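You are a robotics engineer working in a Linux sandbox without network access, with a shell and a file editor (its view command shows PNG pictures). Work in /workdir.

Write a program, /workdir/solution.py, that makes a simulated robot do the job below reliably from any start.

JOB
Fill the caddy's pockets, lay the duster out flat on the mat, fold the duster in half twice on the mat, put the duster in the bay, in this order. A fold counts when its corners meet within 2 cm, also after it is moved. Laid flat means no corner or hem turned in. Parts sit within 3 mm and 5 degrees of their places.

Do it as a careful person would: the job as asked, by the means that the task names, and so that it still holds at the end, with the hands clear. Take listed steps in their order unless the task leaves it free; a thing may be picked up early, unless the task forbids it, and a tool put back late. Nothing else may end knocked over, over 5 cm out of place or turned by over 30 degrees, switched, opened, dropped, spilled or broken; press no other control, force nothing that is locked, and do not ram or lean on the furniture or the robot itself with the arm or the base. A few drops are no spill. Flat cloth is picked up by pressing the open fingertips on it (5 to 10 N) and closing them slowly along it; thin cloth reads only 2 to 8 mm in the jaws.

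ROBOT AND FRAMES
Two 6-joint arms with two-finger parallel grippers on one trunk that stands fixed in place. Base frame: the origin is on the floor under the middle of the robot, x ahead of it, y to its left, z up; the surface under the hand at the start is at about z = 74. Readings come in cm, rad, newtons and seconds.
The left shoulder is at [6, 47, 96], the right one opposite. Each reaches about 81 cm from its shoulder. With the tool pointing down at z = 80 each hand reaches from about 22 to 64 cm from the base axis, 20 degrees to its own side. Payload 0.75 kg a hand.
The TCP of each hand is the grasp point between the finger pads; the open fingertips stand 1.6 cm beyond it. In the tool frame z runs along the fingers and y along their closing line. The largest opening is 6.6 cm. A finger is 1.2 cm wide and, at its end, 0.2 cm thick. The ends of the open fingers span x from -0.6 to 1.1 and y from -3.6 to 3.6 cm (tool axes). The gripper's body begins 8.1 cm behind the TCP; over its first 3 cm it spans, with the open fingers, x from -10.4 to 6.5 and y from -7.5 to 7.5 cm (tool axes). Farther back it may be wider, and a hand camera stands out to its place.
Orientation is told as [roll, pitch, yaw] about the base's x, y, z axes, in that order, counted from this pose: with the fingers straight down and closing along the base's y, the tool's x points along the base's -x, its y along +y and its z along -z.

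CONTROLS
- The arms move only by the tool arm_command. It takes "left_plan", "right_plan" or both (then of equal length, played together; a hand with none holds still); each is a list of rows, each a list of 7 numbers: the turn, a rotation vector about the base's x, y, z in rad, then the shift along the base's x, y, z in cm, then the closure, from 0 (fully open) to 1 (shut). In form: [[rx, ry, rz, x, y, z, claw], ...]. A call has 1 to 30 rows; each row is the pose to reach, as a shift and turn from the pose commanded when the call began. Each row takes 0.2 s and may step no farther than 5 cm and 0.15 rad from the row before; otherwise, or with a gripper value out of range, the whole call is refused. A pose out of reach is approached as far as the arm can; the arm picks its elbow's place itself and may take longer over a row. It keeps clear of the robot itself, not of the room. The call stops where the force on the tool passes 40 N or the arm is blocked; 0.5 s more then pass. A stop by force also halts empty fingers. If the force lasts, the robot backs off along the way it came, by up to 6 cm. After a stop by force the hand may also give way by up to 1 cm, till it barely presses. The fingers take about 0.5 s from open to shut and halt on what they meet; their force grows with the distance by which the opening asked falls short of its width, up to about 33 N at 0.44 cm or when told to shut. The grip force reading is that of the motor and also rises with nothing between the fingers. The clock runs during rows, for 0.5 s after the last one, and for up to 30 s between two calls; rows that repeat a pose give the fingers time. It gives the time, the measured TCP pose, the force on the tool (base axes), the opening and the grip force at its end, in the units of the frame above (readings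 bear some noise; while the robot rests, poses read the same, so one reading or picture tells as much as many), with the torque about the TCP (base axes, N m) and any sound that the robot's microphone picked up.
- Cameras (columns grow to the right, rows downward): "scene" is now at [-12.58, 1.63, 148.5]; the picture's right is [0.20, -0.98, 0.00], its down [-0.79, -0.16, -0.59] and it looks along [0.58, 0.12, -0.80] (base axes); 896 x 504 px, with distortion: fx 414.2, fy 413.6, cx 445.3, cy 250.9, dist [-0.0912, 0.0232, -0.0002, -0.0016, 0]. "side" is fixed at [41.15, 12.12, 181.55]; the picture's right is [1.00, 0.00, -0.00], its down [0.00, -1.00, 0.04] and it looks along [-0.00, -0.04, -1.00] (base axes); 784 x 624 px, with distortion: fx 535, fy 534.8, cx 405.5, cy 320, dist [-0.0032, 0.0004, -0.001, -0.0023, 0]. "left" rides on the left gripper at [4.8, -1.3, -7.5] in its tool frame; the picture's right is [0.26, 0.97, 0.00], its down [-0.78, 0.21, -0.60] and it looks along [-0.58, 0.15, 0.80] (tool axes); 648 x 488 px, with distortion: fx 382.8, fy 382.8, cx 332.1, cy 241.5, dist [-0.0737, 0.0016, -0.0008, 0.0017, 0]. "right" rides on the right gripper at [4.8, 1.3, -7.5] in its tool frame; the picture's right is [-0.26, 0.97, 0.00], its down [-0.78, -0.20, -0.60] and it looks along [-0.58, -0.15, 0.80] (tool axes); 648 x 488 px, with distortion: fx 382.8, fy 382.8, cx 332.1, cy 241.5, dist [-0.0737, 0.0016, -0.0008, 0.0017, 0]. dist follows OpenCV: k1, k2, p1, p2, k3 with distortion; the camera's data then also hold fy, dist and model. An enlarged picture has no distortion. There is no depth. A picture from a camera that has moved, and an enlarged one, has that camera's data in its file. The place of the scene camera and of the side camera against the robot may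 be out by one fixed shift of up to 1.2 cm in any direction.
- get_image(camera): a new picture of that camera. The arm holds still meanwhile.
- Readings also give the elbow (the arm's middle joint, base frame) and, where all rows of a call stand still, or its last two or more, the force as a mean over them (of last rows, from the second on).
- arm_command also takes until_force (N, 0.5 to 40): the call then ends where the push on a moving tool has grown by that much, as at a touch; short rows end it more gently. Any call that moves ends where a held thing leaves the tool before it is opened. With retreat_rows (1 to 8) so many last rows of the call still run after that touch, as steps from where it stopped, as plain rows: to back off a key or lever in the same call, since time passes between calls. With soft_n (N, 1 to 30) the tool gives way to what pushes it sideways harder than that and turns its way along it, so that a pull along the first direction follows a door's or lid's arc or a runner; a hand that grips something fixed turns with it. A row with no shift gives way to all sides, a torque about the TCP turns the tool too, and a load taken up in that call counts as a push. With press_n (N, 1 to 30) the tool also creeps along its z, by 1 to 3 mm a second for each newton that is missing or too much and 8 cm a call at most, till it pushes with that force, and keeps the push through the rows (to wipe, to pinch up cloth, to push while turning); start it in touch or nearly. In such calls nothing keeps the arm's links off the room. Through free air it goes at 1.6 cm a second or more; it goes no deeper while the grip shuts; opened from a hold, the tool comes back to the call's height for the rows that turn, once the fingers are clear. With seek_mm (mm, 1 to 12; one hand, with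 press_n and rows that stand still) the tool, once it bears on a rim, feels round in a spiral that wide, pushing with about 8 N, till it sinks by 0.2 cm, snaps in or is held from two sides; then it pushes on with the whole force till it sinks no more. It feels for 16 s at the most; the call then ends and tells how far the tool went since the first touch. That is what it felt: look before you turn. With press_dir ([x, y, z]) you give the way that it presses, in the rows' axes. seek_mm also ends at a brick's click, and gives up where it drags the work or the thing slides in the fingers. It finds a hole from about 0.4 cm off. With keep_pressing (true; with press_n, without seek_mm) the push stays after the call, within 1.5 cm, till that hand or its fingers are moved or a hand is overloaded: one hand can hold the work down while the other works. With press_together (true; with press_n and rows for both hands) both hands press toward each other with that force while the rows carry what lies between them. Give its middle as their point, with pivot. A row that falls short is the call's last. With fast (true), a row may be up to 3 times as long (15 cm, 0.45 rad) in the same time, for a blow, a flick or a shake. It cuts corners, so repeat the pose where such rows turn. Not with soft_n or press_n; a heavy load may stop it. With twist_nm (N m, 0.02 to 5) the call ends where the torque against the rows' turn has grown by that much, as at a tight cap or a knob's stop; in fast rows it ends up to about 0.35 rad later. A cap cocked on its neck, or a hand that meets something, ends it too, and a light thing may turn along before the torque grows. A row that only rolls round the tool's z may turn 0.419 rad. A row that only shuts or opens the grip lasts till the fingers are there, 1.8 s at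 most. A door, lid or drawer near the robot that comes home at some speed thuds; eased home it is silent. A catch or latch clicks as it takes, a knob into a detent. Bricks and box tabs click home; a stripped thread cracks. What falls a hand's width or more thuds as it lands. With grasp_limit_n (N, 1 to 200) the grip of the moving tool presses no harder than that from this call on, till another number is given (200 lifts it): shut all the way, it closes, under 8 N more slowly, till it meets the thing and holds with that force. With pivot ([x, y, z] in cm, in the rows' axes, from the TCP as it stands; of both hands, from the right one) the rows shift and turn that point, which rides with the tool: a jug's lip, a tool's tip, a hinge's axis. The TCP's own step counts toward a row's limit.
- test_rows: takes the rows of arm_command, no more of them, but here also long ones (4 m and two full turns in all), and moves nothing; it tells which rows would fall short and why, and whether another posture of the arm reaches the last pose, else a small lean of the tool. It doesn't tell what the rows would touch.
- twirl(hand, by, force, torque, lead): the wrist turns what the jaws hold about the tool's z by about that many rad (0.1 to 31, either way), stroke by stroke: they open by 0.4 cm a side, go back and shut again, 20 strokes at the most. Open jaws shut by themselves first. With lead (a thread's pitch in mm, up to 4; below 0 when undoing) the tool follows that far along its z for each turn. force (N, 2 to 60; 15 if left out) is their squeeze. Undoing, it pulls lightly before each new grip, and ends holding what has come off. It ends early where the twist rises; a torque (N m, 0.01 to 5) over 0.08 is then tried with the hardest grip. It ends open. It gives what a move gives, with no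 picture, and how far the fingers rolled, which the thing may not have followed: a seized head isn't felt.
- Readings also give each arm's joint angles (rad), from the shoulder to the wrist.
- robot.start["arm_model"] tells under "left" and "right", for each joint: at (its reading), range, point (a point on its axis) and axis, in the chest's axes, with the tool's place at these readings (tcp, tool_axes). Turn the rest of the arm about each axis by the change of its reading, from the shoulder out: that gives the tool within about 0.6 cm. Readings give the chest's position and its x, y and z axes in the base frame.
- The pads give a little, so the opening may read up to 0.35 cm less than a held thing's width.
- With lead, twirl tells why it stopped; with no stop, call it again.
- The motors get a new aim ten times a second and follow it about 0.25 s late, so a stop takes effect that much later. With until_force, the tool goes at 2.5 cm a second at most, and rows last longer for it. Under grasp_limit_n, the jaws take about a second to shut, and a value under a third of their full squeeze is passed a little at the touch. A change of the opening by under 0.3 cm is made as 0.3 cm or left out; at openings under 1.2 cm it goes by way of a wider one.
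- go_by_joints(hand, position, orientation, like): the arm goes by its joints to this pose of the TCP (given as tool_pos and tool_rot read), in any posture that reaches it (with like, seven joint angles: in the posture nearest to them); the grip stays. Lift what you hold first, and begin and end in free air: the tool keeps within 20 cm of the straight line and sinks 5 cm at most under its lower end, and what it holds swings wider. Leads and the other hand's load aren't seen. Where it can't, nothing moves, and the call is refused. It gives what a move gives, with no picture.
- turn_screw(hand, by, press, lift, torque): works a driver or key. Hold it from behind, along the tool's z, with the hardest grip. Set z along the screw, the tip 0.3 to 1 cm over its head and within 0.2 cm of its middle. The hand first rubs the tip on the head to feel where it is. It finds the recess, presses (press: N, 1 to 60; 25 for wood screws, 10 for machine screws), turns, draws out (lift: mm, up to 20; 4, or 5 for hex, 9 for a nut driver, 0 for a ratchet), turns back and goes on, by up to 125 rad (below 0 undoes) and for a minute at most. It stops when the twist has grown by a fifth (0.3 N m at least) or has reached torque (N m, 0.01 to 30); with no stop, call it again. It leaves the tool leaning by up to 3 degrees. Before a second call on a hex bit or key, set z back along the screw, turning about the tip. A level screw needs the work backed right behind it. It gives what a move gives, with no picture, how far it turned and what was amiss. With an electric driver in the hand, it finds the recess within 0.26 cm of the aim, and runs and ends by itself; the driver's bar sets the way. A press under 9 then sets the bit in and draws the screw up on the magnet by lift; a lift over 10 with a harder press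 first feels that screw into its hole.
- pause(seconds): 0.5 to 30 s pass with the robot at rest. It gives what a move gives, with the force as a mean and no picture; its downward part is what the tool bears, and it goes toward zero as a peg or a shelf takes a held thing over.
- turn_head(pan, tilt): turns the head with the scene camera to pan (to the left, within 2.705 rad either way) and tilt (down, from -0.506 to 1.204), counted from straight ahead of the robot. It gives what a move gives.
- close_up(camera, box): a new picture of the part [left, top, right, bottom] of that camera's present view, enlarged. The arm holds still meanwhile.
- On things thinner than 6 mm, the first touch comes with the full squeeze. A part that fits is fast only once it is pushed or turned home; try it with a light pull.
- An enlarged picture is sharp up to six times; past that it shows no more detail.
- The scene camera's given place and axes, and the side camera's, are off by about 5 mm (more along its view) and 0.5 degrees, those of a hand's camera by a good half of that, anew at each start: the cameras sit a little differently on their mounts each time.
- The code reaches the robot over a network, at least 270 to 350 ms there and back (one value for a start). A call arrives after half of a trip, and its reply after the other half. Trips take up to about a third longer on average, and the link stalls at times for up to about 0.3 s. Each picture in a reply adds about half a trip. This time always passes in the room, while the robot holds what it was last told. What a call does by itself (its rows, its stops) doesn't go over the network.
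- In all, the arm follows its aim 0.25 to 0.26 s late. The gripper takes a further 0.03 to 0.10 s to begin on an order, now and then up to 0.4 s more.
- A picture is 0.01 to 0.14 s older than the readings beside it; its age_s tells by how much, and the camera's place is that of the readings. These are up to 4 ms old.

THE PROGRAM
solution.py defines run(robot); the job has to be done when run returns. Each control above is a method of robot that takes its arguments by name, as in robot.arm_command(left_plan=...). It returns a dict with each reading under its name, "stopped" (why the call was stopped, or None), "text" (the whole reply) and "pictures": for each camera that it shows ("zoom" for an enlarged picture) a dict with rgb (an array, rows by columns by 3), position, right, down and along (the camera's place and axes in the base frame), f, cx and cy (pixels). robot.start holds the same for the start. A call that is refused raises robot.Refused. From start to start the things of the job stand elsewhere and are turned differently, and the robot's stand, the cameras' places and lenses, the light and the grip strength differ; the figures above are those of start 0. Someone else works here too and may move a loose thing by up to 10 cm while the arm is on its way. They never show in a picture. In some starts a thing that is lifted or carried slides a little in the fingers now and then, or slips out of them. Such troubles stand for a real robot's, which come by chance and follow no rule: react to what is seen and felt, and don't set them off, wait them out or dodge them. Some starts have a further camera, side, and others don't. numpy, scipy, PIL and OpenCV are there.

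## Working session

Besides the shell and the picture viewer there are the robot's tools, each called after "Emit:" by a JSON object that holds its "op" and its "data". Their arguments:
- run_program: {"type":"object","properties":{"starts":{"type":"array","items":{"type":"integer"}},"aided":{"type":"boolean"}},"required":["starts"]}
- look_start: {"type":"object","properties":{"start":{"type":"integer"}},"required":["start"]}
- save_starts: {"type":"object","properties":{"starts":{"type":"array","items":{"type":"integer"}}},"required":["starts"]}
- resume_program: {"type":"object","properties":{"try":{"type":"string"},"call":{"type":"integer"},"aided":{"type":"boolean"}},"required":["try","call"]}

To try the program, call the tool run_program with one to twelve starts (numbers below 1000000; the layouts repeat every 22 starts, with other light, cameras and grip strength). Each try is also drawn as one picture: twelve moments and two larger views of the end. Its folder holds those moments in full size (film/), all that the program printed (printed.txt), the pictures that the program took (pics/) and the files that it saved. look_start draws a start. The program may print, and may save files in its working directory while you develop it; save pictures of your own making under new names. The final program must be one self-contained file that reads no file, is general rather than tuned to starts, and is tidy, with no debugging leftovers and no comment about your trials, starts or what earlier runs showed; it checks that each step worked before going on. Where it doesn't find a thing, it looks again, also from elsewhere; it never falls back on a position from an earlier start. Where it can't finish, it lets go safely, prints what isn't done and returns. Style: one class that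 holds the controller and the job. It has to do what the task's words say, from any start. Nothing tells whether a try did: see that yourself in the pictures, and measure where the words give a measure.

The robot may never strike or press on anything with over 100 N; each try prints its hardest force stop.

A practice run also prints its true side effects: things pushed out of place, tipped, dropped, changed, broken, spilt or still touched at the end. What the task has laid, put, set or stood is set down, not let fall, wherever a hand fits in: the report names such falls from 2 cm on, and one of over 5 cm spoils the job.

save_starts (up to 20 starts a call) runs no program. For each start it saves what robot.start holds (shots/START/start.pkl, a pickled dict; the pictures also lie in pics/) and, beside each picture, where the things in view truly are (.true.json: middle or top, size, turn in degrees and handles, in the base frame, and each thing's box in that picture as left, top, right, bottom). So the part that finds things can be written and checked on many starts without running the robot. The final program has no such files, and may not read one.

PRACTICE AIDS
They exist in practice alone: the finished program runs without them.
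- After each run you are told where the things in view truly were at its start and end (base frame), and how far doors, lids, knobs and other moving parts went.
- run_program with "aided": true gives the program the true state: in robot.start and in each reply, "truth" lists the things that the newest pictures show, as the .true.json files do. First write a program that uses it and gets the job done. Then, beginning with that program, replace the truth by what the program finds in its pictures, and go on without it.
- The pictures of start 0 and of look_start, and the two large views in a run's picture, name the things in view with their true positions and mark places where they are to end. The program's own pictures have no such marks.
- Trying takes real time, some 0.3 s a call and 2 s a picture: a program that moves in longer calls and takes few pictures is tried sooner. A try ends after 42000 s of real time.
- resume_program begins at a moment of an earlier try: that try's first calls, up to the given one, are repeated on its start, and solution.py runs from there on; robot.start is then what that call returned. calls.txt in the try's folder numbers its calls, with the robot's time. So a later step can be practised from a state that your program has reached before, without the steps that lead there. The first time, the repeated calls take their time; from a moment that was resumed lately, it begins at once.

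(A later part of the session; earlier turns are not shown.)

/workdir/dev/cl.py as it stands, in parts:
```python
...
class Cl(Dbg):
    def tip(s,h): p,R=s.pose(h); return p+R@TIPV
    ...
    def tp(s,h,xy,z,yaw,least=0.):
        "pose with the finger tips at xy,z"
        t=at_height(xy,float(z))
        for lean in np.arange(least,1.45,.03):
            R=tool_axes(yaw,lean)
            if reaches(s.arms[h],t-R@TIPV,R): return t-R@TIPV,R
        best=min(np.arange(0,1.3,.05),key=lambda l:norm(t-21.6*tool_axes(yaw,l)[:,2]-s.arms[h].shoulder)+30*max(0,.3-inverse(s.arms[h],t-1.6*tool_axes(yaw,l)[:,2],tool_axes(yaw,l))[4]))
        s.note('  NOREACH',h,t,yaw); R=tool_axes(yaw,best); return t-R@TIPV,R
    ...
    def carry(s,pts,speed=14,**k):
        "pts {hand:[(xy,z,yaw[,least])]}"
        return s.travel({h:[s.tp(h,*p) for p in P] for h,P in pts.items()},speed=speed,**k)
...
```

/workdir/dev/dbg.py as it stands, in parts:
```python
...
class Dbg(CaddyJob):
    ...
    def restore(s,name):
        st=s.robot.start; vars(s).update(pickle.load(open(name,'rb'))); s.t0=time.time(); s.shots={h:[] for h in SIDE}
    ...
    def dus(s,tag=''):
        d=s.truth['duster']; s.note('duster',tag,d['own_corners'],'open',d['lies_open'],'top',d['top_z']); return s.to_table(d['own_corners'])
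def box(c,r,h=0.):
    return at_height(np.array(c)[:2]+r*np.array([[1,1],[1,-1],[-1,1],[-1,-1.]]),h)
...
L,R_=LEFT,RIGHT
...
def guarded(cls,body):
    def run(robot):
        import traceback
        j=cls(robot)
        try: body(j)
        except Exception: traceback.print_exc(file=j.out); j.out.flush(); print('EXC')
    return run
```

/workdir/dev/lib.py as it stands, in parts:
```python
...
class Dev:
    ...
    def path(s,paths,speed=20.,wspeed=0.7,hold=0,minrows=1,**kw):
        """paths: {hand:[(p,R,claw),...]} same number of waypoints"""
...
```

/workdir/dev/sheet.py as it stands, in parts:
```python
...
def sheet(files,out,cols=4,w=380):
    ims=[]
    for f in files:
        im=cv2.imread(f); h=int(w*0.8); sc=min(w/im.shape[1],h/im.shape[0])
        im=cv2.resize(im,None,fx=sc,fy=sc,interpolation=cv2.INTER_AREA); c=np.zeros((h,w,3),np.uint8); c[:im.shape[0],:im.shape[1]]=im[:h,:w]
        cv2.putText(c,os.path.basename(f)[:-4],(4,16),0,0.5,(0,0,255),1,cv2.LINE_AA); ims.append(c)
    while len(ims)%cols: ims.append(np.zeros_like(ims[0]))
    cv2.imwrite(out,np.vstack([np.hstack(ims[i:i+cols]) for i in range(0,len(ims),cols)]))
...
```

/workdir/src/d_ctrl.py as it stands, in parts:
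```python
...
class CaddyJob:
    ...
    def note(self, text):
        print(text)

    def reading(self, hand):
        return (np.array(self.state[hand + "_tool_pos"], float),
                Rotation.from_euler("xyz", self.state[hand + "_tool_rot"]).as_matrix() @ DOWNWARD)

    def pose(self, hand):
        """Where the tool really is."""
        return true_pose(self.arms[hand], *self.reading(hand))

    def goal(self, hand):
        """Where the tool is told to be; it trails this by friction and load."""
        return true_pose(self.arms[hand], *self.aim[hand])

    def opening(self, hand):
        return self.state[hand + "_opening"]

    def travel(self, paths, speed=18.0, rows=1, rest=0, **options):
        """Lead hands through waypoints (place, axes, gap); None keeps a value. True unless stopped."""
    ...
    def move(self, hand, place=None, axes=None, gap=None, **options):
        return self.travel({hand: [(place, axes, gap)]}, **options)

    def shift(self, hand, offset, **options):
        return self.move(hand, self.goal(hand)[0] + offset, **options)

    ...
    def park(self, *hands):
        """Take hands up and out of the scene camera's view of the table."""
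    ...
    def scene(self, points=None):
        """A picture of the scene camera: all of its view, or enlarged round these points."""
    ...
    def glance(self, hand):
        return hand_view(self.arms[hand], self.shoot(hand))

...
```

```bash
cd /workdir; cat src/d_ctrl.py; cat dev/sheet.py dev/multi.py dev/build.py
```

```text
# ---------------------------------------------------------------- the job

class CaddyJob:
    """The controller of the two arms and the cameras, and the job that they do."""

    def __init__(self, robot):
        self.robot = robot
        self.state = robot.start
        chest = np.array(self.state["chest position"], float)
        self.arms = {hand: arm_shape(self.state["arm_model"][hand], chest, SIDE[hand]) for hand in SIDE}
        self.aim = {hand: self.reading(hand) for hand in SIDE}
        self.gap = {hand: self.state[hand + "_opening"] for hand in SIDE}
        self.frame = {name: view_of(picture) for name, picture in self.state["pictures"].items()}
        self.scene_fix = (np.eye(3), np.zeros(3))
        self.shots = {hand: [] for hand in SIDE}
        self.mat = None

    # ------------------------------------------------------------ moving

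    def call(self, control, **arguments):
        reply = getattr(self.robot, control)(**arguments)
        if "left_tool_pos" in reply:
            self.state = reply
        return reply

    def note(self, text):
        print(text)

    def reading(self, hand):
        return (np.array(self.state[hand + "_tool_pos"], float),
                Rotation.from_euler("xyz", self.state[hand + "_tool_rot"]).as_matrix() @ DOWNWARD)

    def pose(self, hand):
        """Where the tool really is."""
        return true_pose(self.arms[hand], *self.reading(hand))

    def goal(self, hand):
        """Where the tool is told to be; it trails this by friction and load."""
        return true_pose(self.arms[hand], *self.aim[hand])

    def opening(self, hand):
        return self.state[hand + "_opening"]

    def travel(self, paths, speed=18.0, rows=1, rest=0, **options):
        """Lead hands through waypoints (place, axes, gap); None keeps a value. True unless stopped."""
        route = [{hand: (*self.goal(hand), self.gap[hand]) for hand in paths}]
        for points in zip(*paths.values()):
            ends = {hand: [old if new is None else new for old, new in zip(route[-1][hand], (*point, None, None))]
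                    for hand, point in zip(paths, points)}
            route += rows_between(route[-1], ends, speed * ROW_TIME, 0.13, rows)
        plan, last = [], {hand: (*self.aim[hand], self.gap[hand]) for hand in paths}
        for row in route[1:]:
            ends = {hand: (*motor_pose(self.arms[hand], place, axes), gap) for hand, (place, axes, gap) in row.items()}
            plan += rows_between(last, ends, 4.9, 0.148, 1)
            last = ends
        plan += plan[-1:] * rest
        return all(self.play(plan[first:first + 30], options) for first in range(0, len(plan), 30))

    def play(self, rows, options):
        plans = {hand + "_plan": [] for hand in rows[0]}
        for row in rows:
            for hand, (place, axes, gap) in row.items():
                change = np.r_[turn_of(axes @ self.aim[hand][1].T), place - self.aim[hand][0]]
                plans[hand + "_plan"].append([*change.tolist(), float(np.clip(1 - gap / FULL_GAP, 0, 1))])
        stopped = self.call("arm_command", **plans, **options)["stopped"]
        for hand, (place, axes, gap) in rows[-1].items():
            self.aim[hand] = self.reading(hand) if stopped else (place, axes)
            self.gap[hand] = gap
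        return not stopped

    def move(self, hand, place=None, axes=None, gap=None, **options):
        return self.travel({hand: [(place, axes, gap)]}, **options)

    def shift(self, hand, offset, **options):
        return self.move(hand, self.goal(hand)[0] + offset, **options)

    def settle(self, hand, place, axes, within=0.1, tries=4):
        """Make up for friction and sag till the tool is at the pose."""
        for _ in range(tries):
            now, goal = self.pose(hand), self.goal(hand)
            if norm(place - now[0]) < within and norm(turn_of(axes @ now[1].T)) < within / 6:
                return
            self.move(hand, goal[0] + place - now[0], axes @ now[1].T @ goal[1], rest=1)

    def leaning(self, hand, place, yaw=None, least=0.0, spare=1.2):
        """The most upright tool with this yaw (or facing outward) that reaches the place, or None."""
        arm = self.arms[hand]
        yaw = heading(place - arm.shoulder) if yaw is None else yaw
        for lean in np.arange(least, 1.45, 0.03):
            if reaches(arm, place, tool_axes(yaw, lean), spare):
                return tool_axes(yaw, lean)
        return None

    def park(self, *hands):
        """Take hands up and out of the scene camera's view of the table."""
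        paths = {}
        for hand in hands:
            place, axes = self.goal(hand)
            home = self.arms[hand].shoulder + [24.0, 6.0 * SIDE[hand], 6.0]
            above = np.r_[place[:2], max(place[2], TABLE + 15)]
            paths[hand] = [(above, axes), (home, tool_axes(0.0), FULL_GAP)]
        self.travel(paths, speed=22)

    # ------------------------------------------------------------ looking

    def grab(self, camera, box=None):
        if box is None:
            self.frame[camera] = view_of(self.call("get_image", camera=camera)["pictures"][camera])
            return self.frame[camera]
        return view_of(self.call("close_up", camera=camera, box=box)["pictures"]["zoom"])

    def levelled(self, view):
        rotation, shift = self.scene_fix
        return posed(view, view.place + shift, rotation @ view.axes)

    def scene(self, points=None):
        """A picture of the scene camera: all of its view, or enlarged round these points."""
        if points is None:
            return self.levelled(self.grab("scene"))
        whole = self.levelled(self.frame["scene"])
        pixels = project(whole, points).reshape(-1, 2)
        size = np.array(whole.rgb.shape[1::-1])
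        low = np.clip(pixels.min(0), 0, size - 40)
        high = np.clip(pixels.max(0), low + 39, size)
        return self.levelled(self.grab("scene", [int(value) for value in np.r_[low, high]]))

    def shoot(self, hand):
        return Bag(view=self.grab(hand), reading=self.reading(hand))

    def glance(self, hand):
        return hand_view(self.arms[hand], self.shoot(hand))

    # ------------------------------------------------------------ calibrating

    def find_table(self):
        """Face the mat and level the scene camera on it."""
        for pan, tilt in ((-0.1, 0.9), (0.4, 0.8), (-0.6, 0.8), (0.0, 0.6)):
            self.call("turn_head", pan=pan, tilt=tilt)
            self.call("pause", seconds=0.5)
            self.mat = find_mat(self.scene())
            if self.mat is None:
                continue
            view = self.scene(at_height(self.mat.centre + 22 * np.array([[1, 1], [1, -1], [-1, 1], [-1, -1]]), 0.0))
            found = align_to_mat(view, self.mat, at_height(self.mat.centre, 0.0), True)
            if found:
                self.scene_fix = (found[0].axes @ view.axes.T, found[0].place - view.place)
                return True
        return False

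    def mat_viewpoints(self, hand, count):
        """Poses, as unlike one another as can be, from which the hand's camera sees the mat."""
        arm, rng, poses = self.arms[hand], np.random.default_rng(0), []
        for _ in range(4000):
            place = at_height(self.mat.centre + rng.uniform([-22, -40], [12, 40]), rng.uniform(17, 27))
            axes = tool_axes(heading(place - arm.shoulder) + rng.uniform(-1.3, 1.3), rng.uniform(-0.3, 0.7))
            sight = axes @ [-0.45, 0, 0.89]
            spot = place[:2] - sight[:2] * (place[2] - TABLE + 3) / sight[2]
            if (np.abs(spot - self.mat.centre).max() < 14 and place[0] > 27 and place[1] * SIDE[hand] > -14
                    and reaches(arm, place, axes, 1.5)):
                poses.append((place, axes))
        angles = np.array([inverse(arm, *pose) for pose in poses]) * [2, 1, 1, 1, 1, 0.6]
        chosen = [int(norm(angles - np.median(angles, 0)).argmin())]
        while len(chosen) < count:
            chosen.append(int(norm(angles[:, None] - angles[chosen]).min(1).argmax()))
        order = chosen[:1]
        while len(order) < count:
            order.append(min(set(chosen) - set(order), key=lambda k: norm(angles[k] - angles[order[-1]])))
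        return [poses[k] for k in order]

    def refit_arm(self, hand):
        """Find the joint offsets, base shift and camera mount that explain all pictures of the mat."""
        arm, shots = self.arms[hand], self.shots[hand]
        doubt = np.repeat([0.04, 0.04, 0.9, 0.3, 0.006], 3)

        def residuals(errors):
            parts = [errors / doubt]
            for shot in shots:
                view = hand_view(arm, shot, errors)
                parts += [turn_of(view.axes @ shot.true.axes.T) / 0.0015, (view.place - shot.true.place) / 0.06]
            return np.concatenate(parts)

        fit = least_squares(residuals, arm.errors, loss="soft_l1", f_scale=2.0, x_scale=doubt)
        arm.errors = fit.x
        return float(np.median(np.abs(fit.fun[15:])))

    def calibrate(self, hand):
        arm = self.arms[hand]
        for place, axes in self.mat_viewpoints(hand, 8):
            self.move(hand, place, axes, FULL_GAP, speed=22, rest=3)
            shot = self.shoot(hand)
            found = align_to_mat(hand_view(arm, shot), self.mat, self.pose(hand)[0], len(self.shots[hand]) < 3)
            if found:
                shot.true = found[0]
                self.shots[hand].append(shot)
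                spread = self.refit_arm(hand)
        return len(self.shots[hand]) >= 5 and spread < 1.5
import sys,glob,cv2,numpy as np,os
def sheet(files,out,cols=4,w=380):
    ims=[]
    for f in files:
        im=cv2.imread(f); h=int(w*0.8); sc=min(w/im.shape[1],h/im.shape[0])
        im=cv2.resize(im,None,fx=sc,fy=sc,interpolation=cv2.INTER_AREA); c=np.zeros((h,w,3),np.uint8); c[:im.shape[0],:im.shape[1]]=im[:h,:w]
        cv2.putText(c,os.path.basename(f)[:-4],(4,16),0,0.5,(0,0,255),1,cv2.LINE_AA); ims.append(c)
    while len(ims)%cols: ims.append(np.zeros_like(ims[0]))
    cv2.imwrite(out,np.vstack([np.hstack(ims[i:i+cols]) for i in range(0,len(ims),cols)]))
if __name__=='__main__':
    run=sorted(glob.glob(f'/workdir/runs/{sys.argv[1]}*'))[-1] if sys.argv[1]!='last' else sorted(glob.glob('/workdir/runs/*'))[-1]
    lo,hi=(int(sys.argv[2]),int(sys.argv[3])) if len(sys.argv)>3 else (1,9999)
    cols=int(sys.argv[4]) if len(sys.argv)>4 else 4
    fs=[f for f in sorted(glob.glob(run+'/pics/*.png')) if lo<=int(os.path.basename(f).split('_')[0])<=hi]
    sheet(fs,'/workdir/v/s.png',cols,1500//cols); print(run,len(fs))
import sys,glob,os; sys.path.insert(0,'/workdir/dev')
from sheet import sheet
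n=int(sys.argv[1]); cols=int(sys.argv[2]); sel=sys.argv[3] if len(sys.argv)>3 else None
runs=sorted(glob.glob('/workdir/runs/*'))[-n:]; fs=[]
for r in runs:
    f=[x for x in sorted(glob.glob(r+'/pics/*.png')) if not os.path.basename(x).startswith('000')]
    if sel: f=eval('f['+sel+']')
    f=f[:cols] if n>1 else f
    fs+=f+[f[-1]]*(cols-len(f))
sheet(fs,'/workdir/v/s.png',cols,1680//cols); print(runs)
import glob
src=''.join(open(f).read() for f in sorted(glob.glob('/workdir/src/[a-z]_*.py')))
open('/workdir/dev/job.py','w').write(src)
```

```bash
cd /workdir; for s in 9 10 11 13 16 19; do echo == $s; cut -c1-230 runs/008_start$s/log.txt; done
```

```text
== 9
[21|p10|t38|r61] right True 8 0.87 [-1.5  -0.66 -0.02  5.16 -0.83 -2.46] [-0.1  -0.28 -0.35  0.19  0.06 -0.1 ] [-0.42  0.02 -0.05]
[38|p18|t68|r107] left True 8 0.28 [-0.33 -0.1  -0.01  1.48  0.87  1.33] [ 0.45  0.14  0.08 -0.    0.13 -0.02] [-0.1   0.07 -0.05]
[40|p19|t72|r113] duster  [[44.1, 20.2, 74.1], [40.2, 14.9, 74.1], [29.0, 5.1, 74.1], [29.5, 14.5, 74.1]] open 0.28 top 78.8
[42|p19|t79|r126]   down l err [ 0.41 -0.43  0.06] [-1.44 -0.18  0.21] F [-1.3, 1.4, 16.9]
[43|p19|t81|r135]   pinch l: p=[32.87  7.3  76.02] e=[ 0.65 -0.54  2.11] F=[1.3, -0.6, 19.5] o=0.9 g=31.4
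[45|p20|t87|r163] duster hang [[43.3, -12.0, 82.4], [30.4, -16.8, 89.6], [37.2, -16.2, 116.3], [33.6, -16.2, 100.7]] open 0.11 top 116.5
[47|p21|t92|r189] duster trail [[47.1, 6.9, 74.6], [33.6, 6.0, 74.9], [35.8, 21.8, 76.3], [26.7, 23.9, 74.4]] open 0.32 top 77.8
[47|p21|t92|r189]   NOREACH right [46.15  8.91 74.15] 2.0536032832216513
[49|p21|t100|r228]   down r err [-2.17 -3.56  3.91] [1.88 0.95 2.81] F [1.5, 2.0, 1.6]
[50|p21|t102|r235]   pinch r: p=[44.44  4.33 79.03] e=[ 2.65 -1.5   9.34] F=[2.0, 1.6, 0.1] o=0.0 g=24.8
[53|p22|t105|r251]   NOREACH right [45.83  9.53 74.15] 2.0536032832216513
[55|p22|t111|r277]   down r err [-4.47 -4.68  2.4 ] [ 2.25  0.3  -0.08] F [0.4, 0.1, 0.2]
[56|p22|t113|r286]   pinch r: p=[41.83  3.8  77.53] e=[ 1.95 -1.28 15.09] F=[-2.5, -1.0, 1.6] o=0.0 g=25.0
[59|p23|t116|r301]   NOREACH right [45.5  10.15 74.15] 2.0536032832216513
[61|p23|t124|r337]   down r err [-6.43 -6.46  4.68] [2.52 0.28 0.22] F [0.4, 2.3, 0.9]
[62|p23|t127|r348]   pinch r: p=[39.59  2.48 79.45] e=[ 0.66 -1.7  20.22] F=[2.2, 2.2, 0.4] o=0.0 g=24.7
Traceback (most recent call last):
  File "/workdir/dev/dbg.py", line 80, in run
    try: body(j)
         ~~~~^^^
  File "solution.py", line 13, in body
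    j.tryp(R_,Cc[:2]+2.3*u,yr,u)
    ~~~~~~^^^^^^^^^^^^^^^^^^^^^^
  File "/workdir/dev/cl.py", line 33, in tryp
    raise RuntimeError('pinch failed')
RuntimeError: pinch failed
== 10
[21|p10|t39|r58] right True 8 0.42 [-0.7  -0.06  0.09  1.8  -3.55 -3.2 ] [-2.12 -0.31 -0.1  -0.01 -0.25 -0.63] [-0.   -0.35 -0.03]
[38|p18|t71|r105] left True 8 0.49 [-0.27  0.42 -0.12  1.05  2.5  -0.32] [-0.27 -0.07  0.19  0.18 -0.2  -0.34] [-0.25 -0.27  0.02]
[40|p19|t76|r112] duster  [[43.8, 17.6, 74.1], [40.8, 9.6, 74.1], [26.8, 6.2, 74.1], [40.3, 2.4, 75.1]] open 0.24 top 80.4
[42|p19|t83|r124]   down l err [ 0.26 -0.43  0.04] [ 1.4  -0.51  0.1 ] F [-3.5, 5.4, 19.5]
[43|p19|t85|r133]   pinch l: p=[30.88  6.42 75.91] e=[ 0.41 -0.86  2.04] F=[0.0, -1.4, 15.7] o=0.0 g=18.2
[48|p20|t93|r160]   down l err [ 0.16 -0.44  0.02] [ 1.43 -0.46  0.33] F [-4.1, 5.7, 20.6]
[49|p20|t96|r173]   pinch l: p=[31.51  6.62 75.89] e=[ 0.23 -1.08  2.1 ] F=[0.2, -0.9, 17.7] o=0.19 g=25.7
[51|p21|t102|r198] duster hang [[46.0, -7.6, 94.4], [34.7, -17.4, 97.3], [37.2, -12.2, 107.4], [43.2, -20.8, 108.7]] open 0.15 top 115.3
[53|p22|t108|r221] duster trail [[50.4, 2.0, 74.1], [37.3, 11.2, 74.1], [32.2, 26.3, 74.1], [35.4, 14.5, 76.8]] open 0.33 top 80.2
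[53|p22|t108|r221]   NOREACH right [48.43  3.76 74.15] 2.040728827566201
[55|p22|t116|r248]   down r err [-3.15 -2.9   2.57] [1.34 0.45 0.53] F [1.1, 0.3, 1.2]
[56|p22|t118|r254]   pinch r: p=[45.57 -0.21 77.48] e=[ 1.36 -1.53  7.03] F=[-1.5, -1.6, 1.1] o=0.0 g=18.8
[59|p23|t121|r267]   NOREACH right [48.11  4.38 74.15] 2.040728827566201
[61|p23|t127|r284]   down r err [-4.18 -3.68  0.63] [ 0.88  0.13 -0.04] F [0.3, 0.8, 1.5]
[62|p23|t129|r291]   pinch r: p=[44.24 -0.24 75.82] e=[ 1.22 -1.67  7.39] F=[1.1, 0.4, 0.7] o=0.0 g=20.5
[65|p24|t133|r303]   NOREACH right [47.8   5.   74.15] 2.040728827566201
[67|p24|t139|r320]   down r err [-4.34 -3.77  0.49] [0.49 0.42 0.36] F [-4.0, -2.1, 1.9]
[68|p24|t141|r326]   pinch r: p=[43.87  0.23 75.78] e=[ 1.2  -1.66  7.23] F=[-2.1, -2.3, 1.5] o=0.0 g=20.4
Traceback (most recent call last):
  File "/workdir/dev/dbg.py", line 80, in run
    try: body(j)
         ~~~~^^^
  File "solution.py", line 13, in body
    j.tryp(R_,Cc[:2]+2.3*u,yr,u)
    ~~~~~~^^^^^^^^^^^^^^^^^^^^^^
  File "/workdir/dev/cl.py", line 33, in tryp
    raise RuntimeError('pinch failed')
RuntimeError: pinch failed
== 11
[21|p10|t34|r53] right True 8 0.39 [ 0.32 -0.21  0.05  1.23  1.84 -0.61] [ 1.88 -0.53 -0.13 -0.05  0.37  0.02] [ 0.05 -0.1  -0.05]
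[38|p18|t65|r96] left True 8 0.62 [ 0.3   0.31  0.07 -3.13  2.52  1.05] [ 1.09 -0.48  0.13  0.2   0.03 -0.35] [-0.03 -0.04 -0.04]
[40|p19|t69|r102] duster  [[41.3, 20.7, 74.1], [41.4, 12.7, 74.1], [39.2, -1.1, 74.1], [45.5, 12.8, 78.3]] open 0.23 top 78.9
[42|p19|t76|r115]   down l err [ 0.52 -0.45  0.07] [-1.21 -0.86 -0.06] F [-0.3, 0.7, 13.2]
[43|p19|t79|r130]   pinch l: p=[41.2   2.71 75.91] e=[ 0.66 -0.28  1.99] F=[-0.2, 1.7, 15.3] o=0.35 g=11.0
[45|p20|t84|r158] duster hang [[36.1, -8.9, 83.2], [33.9, -17.8, 89.1], [35.8, -15.2, 116.4], [42.4, -16.2, 101.8]] open 0.11 top 117.0
[47|p21|t90|r186] duster trail [[32.8, 3.3, 74.1], [40.4, 3.3, 74.3], [37.1, 21.4, 77.9], [39.9, 21.6, 74.1]] open 0.33 top 78.8
[49|p21|t97|r224]   down r err [ 0.28  0.29 -0.13] [ 0.23 -0.94 -0.27] F [-4.3, -7.6, 12.7]
[50|p21|t100|r243]   pinch r: p=[34.17  6.25 75.71] e=[0.15 0.36 0.95] F=[-1.4, -2.1, 10.7] o=0.19 g=33.7
[50|p21|t100|r243] w 19.249348205091145
[51|p21|t103|r262] up l: p=[ 32.52  11.19 103.93] e=[2.44 1.85 0.28] F=[2.9, 11.0, -3.1] o=0.32 g=9.8 r: p=[ 29.26  -8.37 103.31] e=[-0.82  0.97 -0.34] F=[-3.4, -1.4, 2.6] o=0.16 g=33.0
[52|p22|t103|r265] duster stretched [[28.1, -10.3, 103.2], [33.7, -7.1, 101.7], [31.4, 7.8, 104.4], [33.6, 8.5, 93.3]] open 0.25 top 105.4
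[56|p23|t115|r317] duster double [[52.2, -11.8, 75.6], [58.2, -9.7, 75.5], [56.0, 8.6, 79.5], [52.8, 8.6, 74.1]] open 0.29 top 79.5
[57|p24|t115|r319]   NOREACH left [53.06  6.51 74.15] -1.771630718537664
[59|p24|t120|r339]   down l err [ 0.46 -0.6   0.69] [-0.5  -1.63 -0.26] F [-6.0, 3.9, 16.5]
[60|p24|t127|r374]   pinch l: p=[53.87  6.85 76.05] e=[ 0.03 -0.82  2.23] F=[-1.4, 1.1, 15.1] o=0.64 g=9.5
[61|p24|t131|r396] up l: p=[ 55.03   3.43 105.91] e=[-0.87 -1.51 -1.55] F=[-1.5, -1.8, -2.3] o=0.26 g=33.4 r: p=[ 55.7  -18.57 105.58] e=[-0.6   1.76 -2.07] F=[0.5, 3.8, -1.5] o=0.13 g=33.1
[62|p25|t131|r399] duster edge [[53.6, -20.1, 104.8], [56.7, -5.3, 89.0], [55.0, 10.5, 104.7], [54.4, 4.5, 95.7]] open 0.2 top 106.3
[67|p26|t143|r459] duster flat [[31.8, -16.5, 74.1], [44.7, -2.2, 74.3], [31.6, 11.0, 78.9], [32.3, 7.6, 74.1]] open 0.41 top 79.2
[68|p27|t143|r460] saved state
== 13
[21|p10|t33|r51] right True 8 0.47 [-0.48 -0.19 -0.26  3.28  1.57  3.25] [ 0.29 -0.96 -0.27  0.16  0.05 -0.2 ] [-0.27 -0.18  0.06]
[38|p18|t65|r96] left True 8 0.52 [-0.61 -0.27 -0.08  0.9   0.02 -0.32] [-0.98 -0.58 -0.05 -0.14  0.04 -0.18] [0.39 0.05 0.01]
[40|p19|t70|r102] duster  [[53.9, 23.5, 74.1], [53.9, 15.9, 74.1], [42.9, 4.3, 74.1], [55.6, 15.5, 74.6]] open 0.24 top 79.4
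[42|p19|t77|r117]   down l err [ 0.53 -0.26  0.05] [-0.77 -0.06  0.04] F [-2.4, 2.5, 14.1]
[43|p19|t84|r146]   pinch l: p=[45.3  7.1 75.9] e=[ 0.73 -0.22  1.95] F=[-0.1, 0.2, 12.5] o=0.29 g=13.7
[45|p20|t89|r171] duster hang [[36.7, -7.3, 82.7], [34.2, -14.4, 89.2], [39.3, -15.8, 116.8], [40.9, -18.4, 97.0]] open 0.12 top 117.1
[47|p21|t95|r195] duster trail [[31.5, 0.0, 74.1], [35.8, 4.1, 74.8], [39.2, 21.2, 76.7], [41.4, 14.4, 75.6]] open 0.31 top 78.1
[49|p21|t102|r226]   down r err [ 0.17 -0.03 -0.25] [-0.12 -0.53  0.14] F [-2.3, -5.5, 13.3]
[50|p21|t104|r240]   pinch r: p=[31.75  2.13 75.53] e=[ 0.3  -0.07  0.69] F=[-0.5, -2.4, 12.8] o=0.17 g=28.3
[50|p21|t104|r240] w 23.86016756630527
[51|p21|t108|r257] up l: p=[ 30.    11.74 104.13] e=[-0.08  0.1   0.48] F=[-2.7, 2.8, -2.0] o=0.29 g=13.2 r: p=[ 30.21 -11.41 102.65] e=[ 0.13  0.24 -1.  ] F=[3.7, 4.9, 0.9] o=0.17 g=27.5
[52|p22|t108|r261] duster stretched [[30.3, -12.3, 102.8], [34.0, -7.4, 97.5], [31.3, 8.3, 103.6], [31.9, 10.6, 87.0]] open 0.22 top 104.9
[56|p23|t115|r296] duster double [[53.7, -13.0, 76.1], [54.3, -7.1, 74.1], [58.8, 12.3, 75.5], [44.3, 8.6, 74.1]] open 0.3 top 79.3
[59|p24|t120|r319]   down l err [ 0.32 -0.05  0.12] [ 0.06 -0.91 -0.47] F [-4.3, 3.9, 16.7]
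[60|p24|t122|r330]   pinch l: p=[46.37  6.72 75.89] e=[0.7  0.   1.82] F=[1.0, -1.2, 16.1] o=0.0 g=21.7
[65|p25|t130|r370]   down l err [ 0.36 -0.22  0.08] [ 0.18 -1.31 -0.16] F [-0.3, 0.3, 12.3]
[66|p25|t132|r381]    STOPPED stopped in row 2 (left hand): the held thing left the tool; the commanded pose is now the measured one
[66|p25|t132|r381]   pinch l: p=[46.6   5.92 75.92] e=[0. 0. 0.] F=[-2.5, 1.5, 1.8] o=1.49 g=0.5
[67|p25|t136|r399] up l: p=[ 53.86   2.57 106.58] e=[-0.62 -1.86 -0.91] F=[-3.6, -1.8, -3.0] o=0.19 g=27.8 r: p=[ 54.46 -19.02 106.26] e=[-0.45  1.72 -1.41] F=[1.0, 3.9, -1.5] o=0.14 g=28.2
[68|p26|t136|r402] duster edge [[54.0, -19.7, 106.0], [55.1, -18.4, 82.6], [52.5, 7.7, 80.5], [54.4, 1.9, 98.5]] open 0.14 top 107.7
[73|p27|t149|r442] duster flat [[29.4, -19.6, 74.4], [52.5, -14.9, 74.1], [48.3, 14.0, 74.1], [25.0, 6.6, 74.1]] open 0.86 top 76.8
[74|p28|t149|r444] saved state
== 16
[21|p10|t36|r55] right True 8 0.27 [ 0.83  0.18 -0.24  0.89 -1.35 -2.08] [ 0.72 -0.64 -0.11  0.08  0.02 -0.02] [ 0.47 -0.03 -0.04]
[38|p18|t66|r98] left True 8 0.81 [-0.02  0.58 -0.08 -3.98  0.2   2.72] [-0.62 -0.86  0.11  0.32  0.07 -0.09] [-0.43 -0.21 -0.08]
[40|p19|t70|r104] duster  [[47.3, 25.4, 74.1], [42.8, 18.2, 74.1], [32.7, 9.8, 74.1], [48.9, 13.4, 74.1]] open 0.24 top 80.2
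[42|p19|t78|r118]   down l err [ 0.46 -0.52  0.01] [-1.35  0.16 -0.1 ] F [-1.8, 0.2, 18.1]
[43|p19|t80|r127]   pinch l: p=[36.71 11.89 75.88] e=[ 0.48 -0.65  2.06] F=[-1.5, 1.5, 19.1] o=0.86 g=23.8
[45|p20|t86|r154] duster hang [[35.7, -11.1, 84.2], [38.4, -18.7, 88.9], [35.6, -17.5, 114.3], [43.9, -11.7, 99.2]] open 0.14 top 114.3
[47|p21|t92|r178] duster trail [[33.9, 5.3, 74.1], [40.1, 5.8, 74.1], [37.9, 22.9, 78.7], [38.3, 18.9, 75.2]] open 0.31 top 78.7
[49|p21|t99|r205]   down r err [0.27 0.49 0.01] [ 0.04 -1.34  0.03] F [-3.5, -7.1, 12.3]
[50|p21|t106|r246]   pinch r: p=[34.84  8.37 75.88] e=[-0.06  0.17  1.21] F=[-1.6, -4.6, 10.8] o=0.5 g=7.7
[50|p21|t106|r246] w 16.910875615867944
[51|p21|t109|r265] up l: p=[ 33.01  10.45 103.7 ] e=[2.93 2.29 0.05] F=[3.4, 12.6, -3.6] o=0.25 g=4.7 r: p=[ 29.28  -7.55 103.23] e=[-0.8   0.62 -0.42] F=[-4.8, -3.5, 2.8] o=0.46 g=5.2
[52|p22|t109|r267] duster stretched [[30.0, -5.2, 84.9], [30.7, -9.2, 97.0], [32.5, 6.2, 101.8], [36.6, 14.3, 89.1]] open 0.17 top 103.1
[56|p23|t117|r295] duster double [[36.4, -8.7, 74.1], [51.1, -9.0, 74.1], [53.7, 4.2, 76.1], [45.5, 13.1, 74.1]] open 0.48 top 78.5
[59|p24|t122|r312]   down l err [ 0.34 -0.21 -0.14] [-0.   -0.4  -0.45] F [-4.7, 4.5, 12.0]
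[60|p24|t123|r318]   pinch l: p=[46.75 10.42 75.66] e=[-0.   -0.34  1.18] F=[-0.8, 0.8, 11.1] o=0.0 g=24.7
[65|p25|t130|r345]   down l err [ 0.34 -0.22 -0.11] [-0.31 -1.13  0.22] F [0.9, -0.3, 15.7]
[66|p25|t133|r354]   pinch l: p=[46.75  9.77 75.68] e=[ 0.14 -0.48  1.64] F=[-2.1, 0.2, 13.2] o=0.0 g=26.5
[71|p26|t140|r381]   down l err [ 0.39 -0.1  -0.12] [ 0.1  -0.47 -0.09] F [-5.6, 4.5, 14.2]
[72|p26|t142|r391]   pinch l: p=[47.24  9.16 75.66] e=[ 0.17 -0.27  1.43] F=[-0.7, 1.1, 14.7] o=0.0 g=25.4
Traceback (most recent call last):
  File "/workdir/dev/dbg.py", line 80, in run
    try: body(j)
         ~~~~^^^
  File "solution.py", line 20, in body
    j.tryp(L,B[:2]+2.3*u,yl,u)
    ~~~~~~^^^^^^^^^^^^^^^^^^^^
  File "/workdir/dev/cl.py", line 33, in tryp
    raise RuntimeError('pinch failed')
RuntimeError: pinch failed
== 19
[21|p10|t37|r58] right True 8 0.22 [ 0.38 -0.16  0.16  0.87  1.04  5.41] [ 1.4  -1.82 -0.04 -0.11 -0.18 -0.66] [-0.18 -0.19  0.1 ]
[38|p18|t73|r110] left True 8 0.29 [-0.77 -0.18  0.17  0.72  0.05  1.57] [ 0.1  -1.79  0.07 -0.33 -0.01  0.04] [-0.19 -0.07 -0.02]
[40|p19|t78|r116] duster  [[41.7, 21.5, 74.1], [45.6, 11.9, 74.1], [39.5, -1.9, 74.1], [49.7, 12.2, 74.1]] open 0.27 top 80.3
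[42|p19|t85|r129]   down l err [ 0.34 -0.15  0.03] [-0.18 -0.91 -0.22] F [-4.1, 5.6, 15.9]
[43|p19|t92|r169]   pinch l: p=[41.07  0.25 75.83] e=[ 0.01 -0.17  1.91] F=[-4.0, 4.0, 13.8] o=0.28 g=4.2
[45|p20|t98|r204] duster hang [[40.3, -8.5, 77.7], [34.4, -15.6, 92.8], [40.2, -15.0, 113.6], [42.0, -12.5, 88.6]] open 0.13 top 114.8
[47|p21|t104|r244] duster trail [[47.5, -0.7, 74.1], [26.3, 16.4, 74.1], [39.3, 23.1, 74.5], [35.4, 5.6, 75.4]] open 0.43 top 77.7
[47|p21|t104|r244]   NOREACH right [47.16  0.05 74.15] 1.9270665153376803
[49|p21|t111|r284]   down r err [0.61 0.46 0.38] [ 1.16 -1.34 -1.2 ] F [-4.6, -3.6, 11.2]
[50|p21|t113|r297]   pinch r: p=[48.38 -0.48 75.75] e=[0.61 0.14 1.09] F=[0.4, -1.3, 9.7] o=0.17 g=31.1
[50|p21|t113|r297] w 26.195270488828527
[51|p21|t117|r320] up l: p=[ 30.1   12.99 103.94] e=[0.02 0.18 0.29] F=[-1.1, 2.1, -2.9] o=0.28 g=3.6 r: p=[ 30.41 -12.57 102.73] e=[ 0.33  0.24 -0.92] F=[1.9, 4.8, 0.2] o=0.17 g=31.0
[52|p22|t117|r324] duster stretched [[29.2, -13.1, 102.6], [25.9, 9.3, 86.5], [30.3, 11.1, 100.8], [24.5, 4.4, 84.4]] open 0.19 top 103.9
[56|p23|t125|r361] duster double [[52.5, -13.9, 76.3], [37.6, 8.6, 74.1], [51.7, 9.9, 75.3], [35.1, 3.6, 75.7]] open 0.45 top 77.3
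[59|p24|t132|r385]   down l err [ 0.26 -0.39 -0.05] [ 1.14 -0.5   0.35] F [-4.9, 3.8, 15.7]
[60|p24|t139|r414]   pinch l: p=[38.48  1.69 75.8 ] e=[-0.01 -0.51  1.8 ] F=[-2.2, 1.7, 13.9] o=0.59 g=5.2
[61|p24|t142|r430] up l: p=[ 50.8    8.   107.47] e=[-0.05 -0.06 -0.16] F=[-0.5, -0.4, -0.7] o=0.17 g=30.5 r: p=[ 51.31 -16.18 105.81] e=[ 0.22  0.59 -1.86] F=[-0.9, 0.5, -3.2] o=0.17 g=30.4
[62|p25|t142|r435] duster edge [[49.3, -16.4, 105.6], [50.2, -12.3, 77.9], [59.8, 6.4, 83.7], [49.6, 10.9, 105.1]] open 0.16 top 107.3
[67|p26|t154|r480] duster flat [[22.4, -17.0, 75.6], [48.8, -13.8, 74.1], [49.2, 2.5, 74.9], [21.5, 10.1, 76.3]] open 0.81 top 77.0
[68|p27|t154|r481] saved state
```

```bash
cd /workdir; ls runs/008_start16/pics | tail -12; python3 - <<'E'
import sys,glob; sys.path.insert(0,'dev')
from sheet import sheet
a=sorted(glob.glob('runs/008_start16/pics/*.png'))[-9:]
b=sorted(glob.glob('runs/008_start13/pics/*.png'))[-7:]
sheet(a+b,'v/s.png',4,420)
E
```

```text
067_zoom.json
067_zoom.png
072_zoom.json
072_zoom.png
073_zoom.json
073_zoom.png
078_left.json
078_left.png
085_left.json
085_left.png
093_left.json
093_left.png
```

View /workdir/v/s.png

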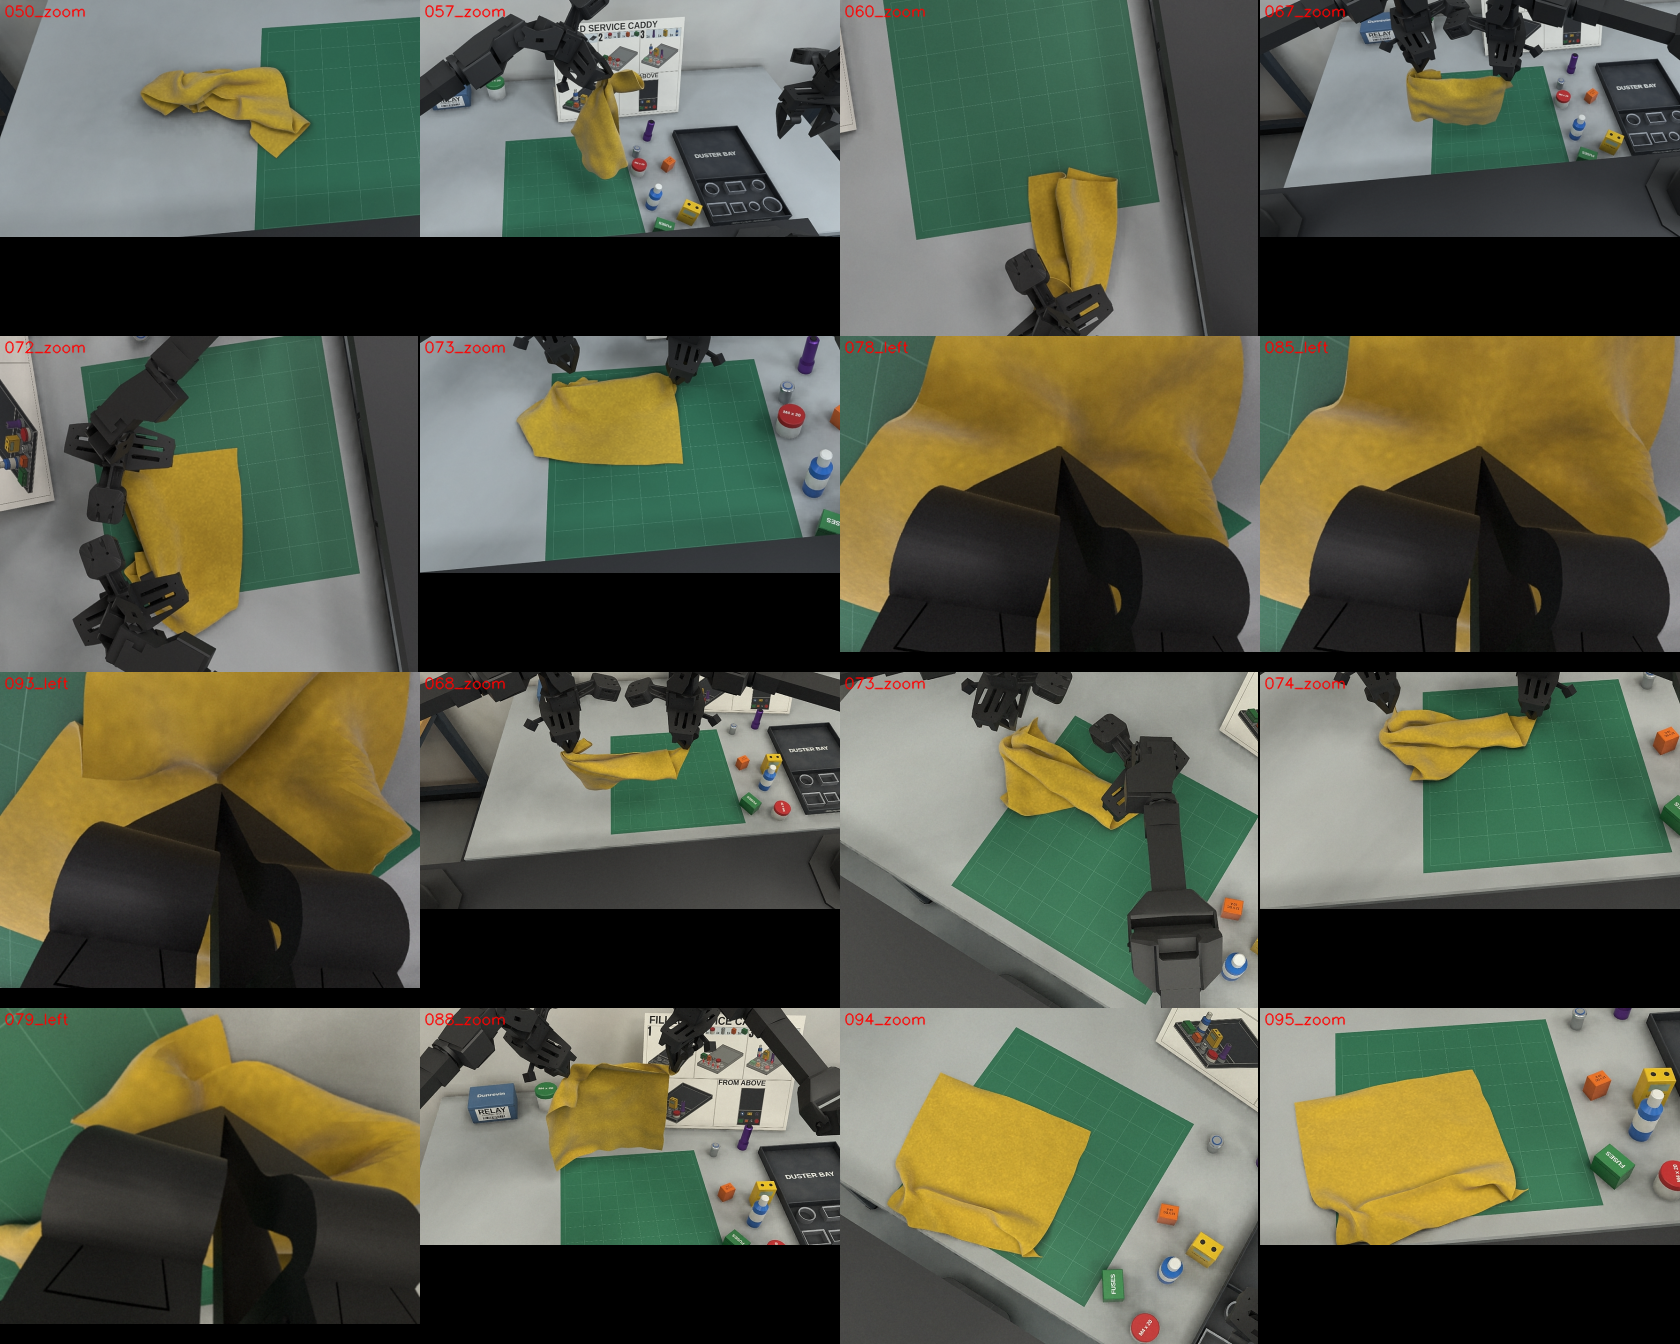

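```bash
cd /workdir; tail -3 runs/008_start13/calls.txt | cut -c1-200; ls runs/008_start13; cat > solution.py <<'E'
import sys; sys.path.insert(0,'/workdir/dev')
from cl import *
def body(j):
    j.restore('/workdir/runs/008_start13/state74.pkl')
    C=j.dus(); rng=np.random.default_rng(1); h=R_
    base=0.28*(C[1]+C[2])+0.22*(C[0]+C[3])
    j.carry({h:[(base,12,0.5)]})
    for gap in (3.,4.2,6.5):
      for mode,press in (('lim30',.5),('lim30',1.2),('lim7',.5),('steps',.5),('pressn',0)):
        xy=base[:2]+rng.uniform([-2,-7],[4,5]); yaw=rng.uniform(-.2,1.3)
        p,R=j.tp(h,xy,0.15,yaw)
        j.travel({h:[(p+4*UP,R,gap),(p+1.2*UP,R)]},rest=1,grasp_limit_n=200)
        j.travel({h:[(j.goal(h)[0]+(p-j.pose(h)[0])-press*UP,R@j.pose(h)[1].T@j.goal(h)[1])]},speed=5,rest=1)
        F=j.state[h+'_wrist_force']; z=j.tip(h)[2]-74; t=j.state['t']
        if mode=='lim30': j.move(h,gap=0.,rest=2,grasp_limit_n=30)
        if mode=='lim7': j.move(h,gap=0.,rest=2,grasp_limit_n=7); j.move(h,gap=0.,rest=1,grasp_limit_n=30)
        if mode=='steps': j.travel({h:[(None,None,g) for g in list(np.linspace(gap,1.5,max(2,int((gap-1.5)/.7)+1))[1:])+[0.]]},rest=1)
        if mode=='pressn':
            e0=j.reading(h)[0]-j.aim[h][0]
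            j.travel({h:[(None,None,g) for g in [gap]*5+list(np.linspace(gap,0,9)[1:])]},rest=1,press_n=7)
        o,g,F2,t=j.opening(h),j.state[h+'_grasp_force'],j.state[h+'_wrist_force'],j.state['t']-t
        j.shift(h,3.5*UP,speed=8,rest=1); o2,g2=j.opening(h),j.state[h+'_grasp_force']
        j.glance(h)
        j.note(f'gap {gap} {mode} {press} yaw {yaw:.2f} z {z:.2f} F {F[2]} -> {F2[2]} t {t:.1f} o {o} g {g} lifted o {o2} g {g2} top',j.truth['duster']['top_z'],j.truth['duster']['lies_open'])
        j.shift(h,-3.5*UP,speed=8); j.move(h,gap=gap,rows=3,grasp_limit_n=200); j.shift(h,4*UP)
        if mode=='pressn': j.aim[h]=(j.reading(h)[0],j.aim[h][1])
    j.park(h); j.scene(box(j.mat.centre,25))
run=guarded(Cl,body)
E
```

```text
72 148.7 s arm_command
73 149.0 s close_up
74 149.5 s close_up
calls.txt
film
film.png
log.pkl
log.txt
pics
printed.txt
solution.py
state74.pkl
```

Emit:
{"op": "resume_program", "data": {"try": "008_start13", "call": 74, "aided": true}}

```text
start 13: the program ran to its end; ended at 398 s after 126 calls; force stops 0; side effects: none; picture: runs/009_start13/film.png
truly, at the start (base frame, cm): lens cleaner bottle middle [37.5, -38.2, 78.8], turned -21.0 degrees; pocket line tester middle [43.2, -41.3, 77.4], turned -94.0 degrees; pocket torch middle [62.9, -43.1, 77.8], turned -32.0 degrees; fuse case middle [31.1, -31.7, 75.8], turned 34.0 degrees; spare lock relay middle [45.8, -33.5, 75.9], turned 110.0 degrees; spare push switch middle [60.8, -34.4, 75.8], turned -40.0 degrees; small screw pot middle [27.8, -39.3, 76.0], turned -7.0 degrees; duster middle [50.4, 15.9, 75.9], its own corners [[53.9, 23.5, 74.1], [53.9, 15.9, 74.1], [42.9, 4.3, 74.1], [55.6, 15.5, 74.6]], 24% lying open; mat top [44.6, -11.0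, 74.0], turned -90.0 degrees; bay top [50.6, -57.5, 74.4], turned -90.0 degrees; service caddy middle [43.8, -57.5, 75.2], turned -90.0 degrees
truly, at the end (base frame, cm): lens cleaner bottle middle [37.5, -38.2, 78.8], turned -21.0 degrees; pocket line tester middle [43.2, -41.3, 77.4], turned -94.0 degrees; pocket torch middle [62.9, -43.1, 77.8], turned -32.0 degrees; fuse case middle [31.1, -31.7, 75.8], turned 34.0 degrees; spare lock relay middle [45.8, -33.5, 75.9], turned 110.0 degrees; spare push switch middle [60.8, -34.4, 75.8], turned -40.0 degrees; small screw pot middle [27.8, -39.3, 76.0], turned -7.0 degrees; duster middle [40.2, -6.2, 74.5], its own corners [[27.6, -22.9, 74.1], [53.9, -17.2, 74.1], [52.4, 10.5, 74.1], [27.0, 4.8, 74.1]], 83% lying open; mat top [44.6, -11.0, 74.0], turned -90.0 degrees; bay top [50.6, -57.5, 74.4], turned -90.0 degrees; service caddy middle [43.8, -57.5, 75.2], turned -90.0 degrees
```

```bash
cd /workdir; cut -c1-200 runs/009_start13/log.txt; python3 dev/sheet.py 009 1 9999 4
```

```text
[74|p0|t149|r0] duster  [[29.4, -19.6, 74.4], [52.5, -14.9, 74.1], [48.3, 14.0, 74.1], [25.0, 6.6, 74.1]] open 0.86 top 76.8
[80|p1|t166|r45] gap 3.0 lim30 0.5 yaw 0.02 z -0.02 F 7.4 -> 6.7 t 6.2 o 0.14 g 1.6 lifted o 0.05 g 0.1 top 76.7 0.87
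[88|p2|t178|r83] gap 3.0 lim30 1.2 yaw 0.43 z -0.06 F 13.7 -> 12.8 t 2.2 o 0.19 g 27.6 lifted o 0.19 g 28.1 top 76.6 0.84
[97|p3|t192|r140] gap 3.0 lim7 0.5 yaw 0.62 z -0.07 F 6.5 -> 7.8 t 4.2 o 0.22 g 16.5 lifted o 0.22 g 16.1 top 76.6 0.86
[105|p4|t204|r172] gap 3.0 steps 0.5 yaw 0.61 z -0.09 F 7.7 -> 7.2 t 2.0 o 0.0 g 21.7 lifted o 0.0 g 21.6 top 76.0 0.91
[112|p4|t219|r211]    STOPPED stopped in row 4 (right hand): the held thing left the tool; the commanded pose is now the measured one
[113|p5|t219|r212] gap 3.0 pressn 0 yaw 0.25 z -0.04 F 3.0 -> 6.3 t 5.1 o 0.0 g 22.3 lifted o 0.0 g 22.2 top 75.9 0.93
[121|p6|t235|r259] gap 4.2 lim30 0.5 yaw 0.40 z -0.06 F 5.6 -> 7.6 t 6.1 o 0.24 g 4.5 lifted o 0.24 g 4.2 top 77.3 0.87
[129|p7|t262|r335] gap 4.2 lim30 1.2 yaw 0.93 z -0.06 F 12.4 -> 10.5 t 2.4 o 0.19 g 27.8 lifted o 0.19 g 27.5 top 76.6 0.85
[138|p8|t278|r386] gap 4.2 lim7 0.5 yaw 1.27 z -0.07 F 5.1 -> 5.4 t 5.4 o 0.24 g 4.3 lifted o 0.24 g 4.7 top 77.4 0.83
[146|p9|t296|r438] gap 4.2 steps 0.5 yaw 0.61 z -0.01 F 9.2 -> 7.0 t 6.8 o 0.84 g 6.5 lifted o 0.24 g 26.3 top 76.8 0.8
[154|p10|t311|r488] gap 4.2 pressn 0 yaw 1.25 z 0.40 F 1.1 -> 8.9 t 5.4 o 0.24 g 27.8 lifted o 0.24 g 28.1 top 77.1 0.79
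[162|p11|t325|r529] gap 6.5 lim30 0.5 yaw 0.74 z -0.07 F 6.1 -> 6.8 t 2.8 o 0.26 g 20.5 lifted o 0.26 g 20.0 top 78.0 0.73
[170|p12|t338|r572] gap 6.5 lim30 1.2 yaw 1.18 z -0.08 F 15.1 -> 11.1 t 2.9 o 0.26 g 19.1 lifted o 0.26 g 18.5 top 77.2 0.69
[179|p13|t356|r630] gap 6.5 lim7 0.5 yaw 0.49 z -0.06 F 2.9 -> 4.8 t 6.8 o 0.24 g 10.7 lifted o 0.24 g 10.4 top 77.1 0.77
[187|p14|t374|r685] gap 6.5 steps 0.5 yaw 1.08 z -0.07 F 4.5 -> 6.5 t 7.8 o 0.29 g 27.8 lifted o 0.29 g 28.1 top 78.0 0.73
[195|p15|t389|r736] gap 6.5 pressn 0 yaw 1.06 z 0.29 F 0.6 -> 8.3 t 5.3 o 0.24 g 26.8 lifted o 0.24 g 26.5 top 78.1 0.69
/workdir/runs/009_start13 17
```

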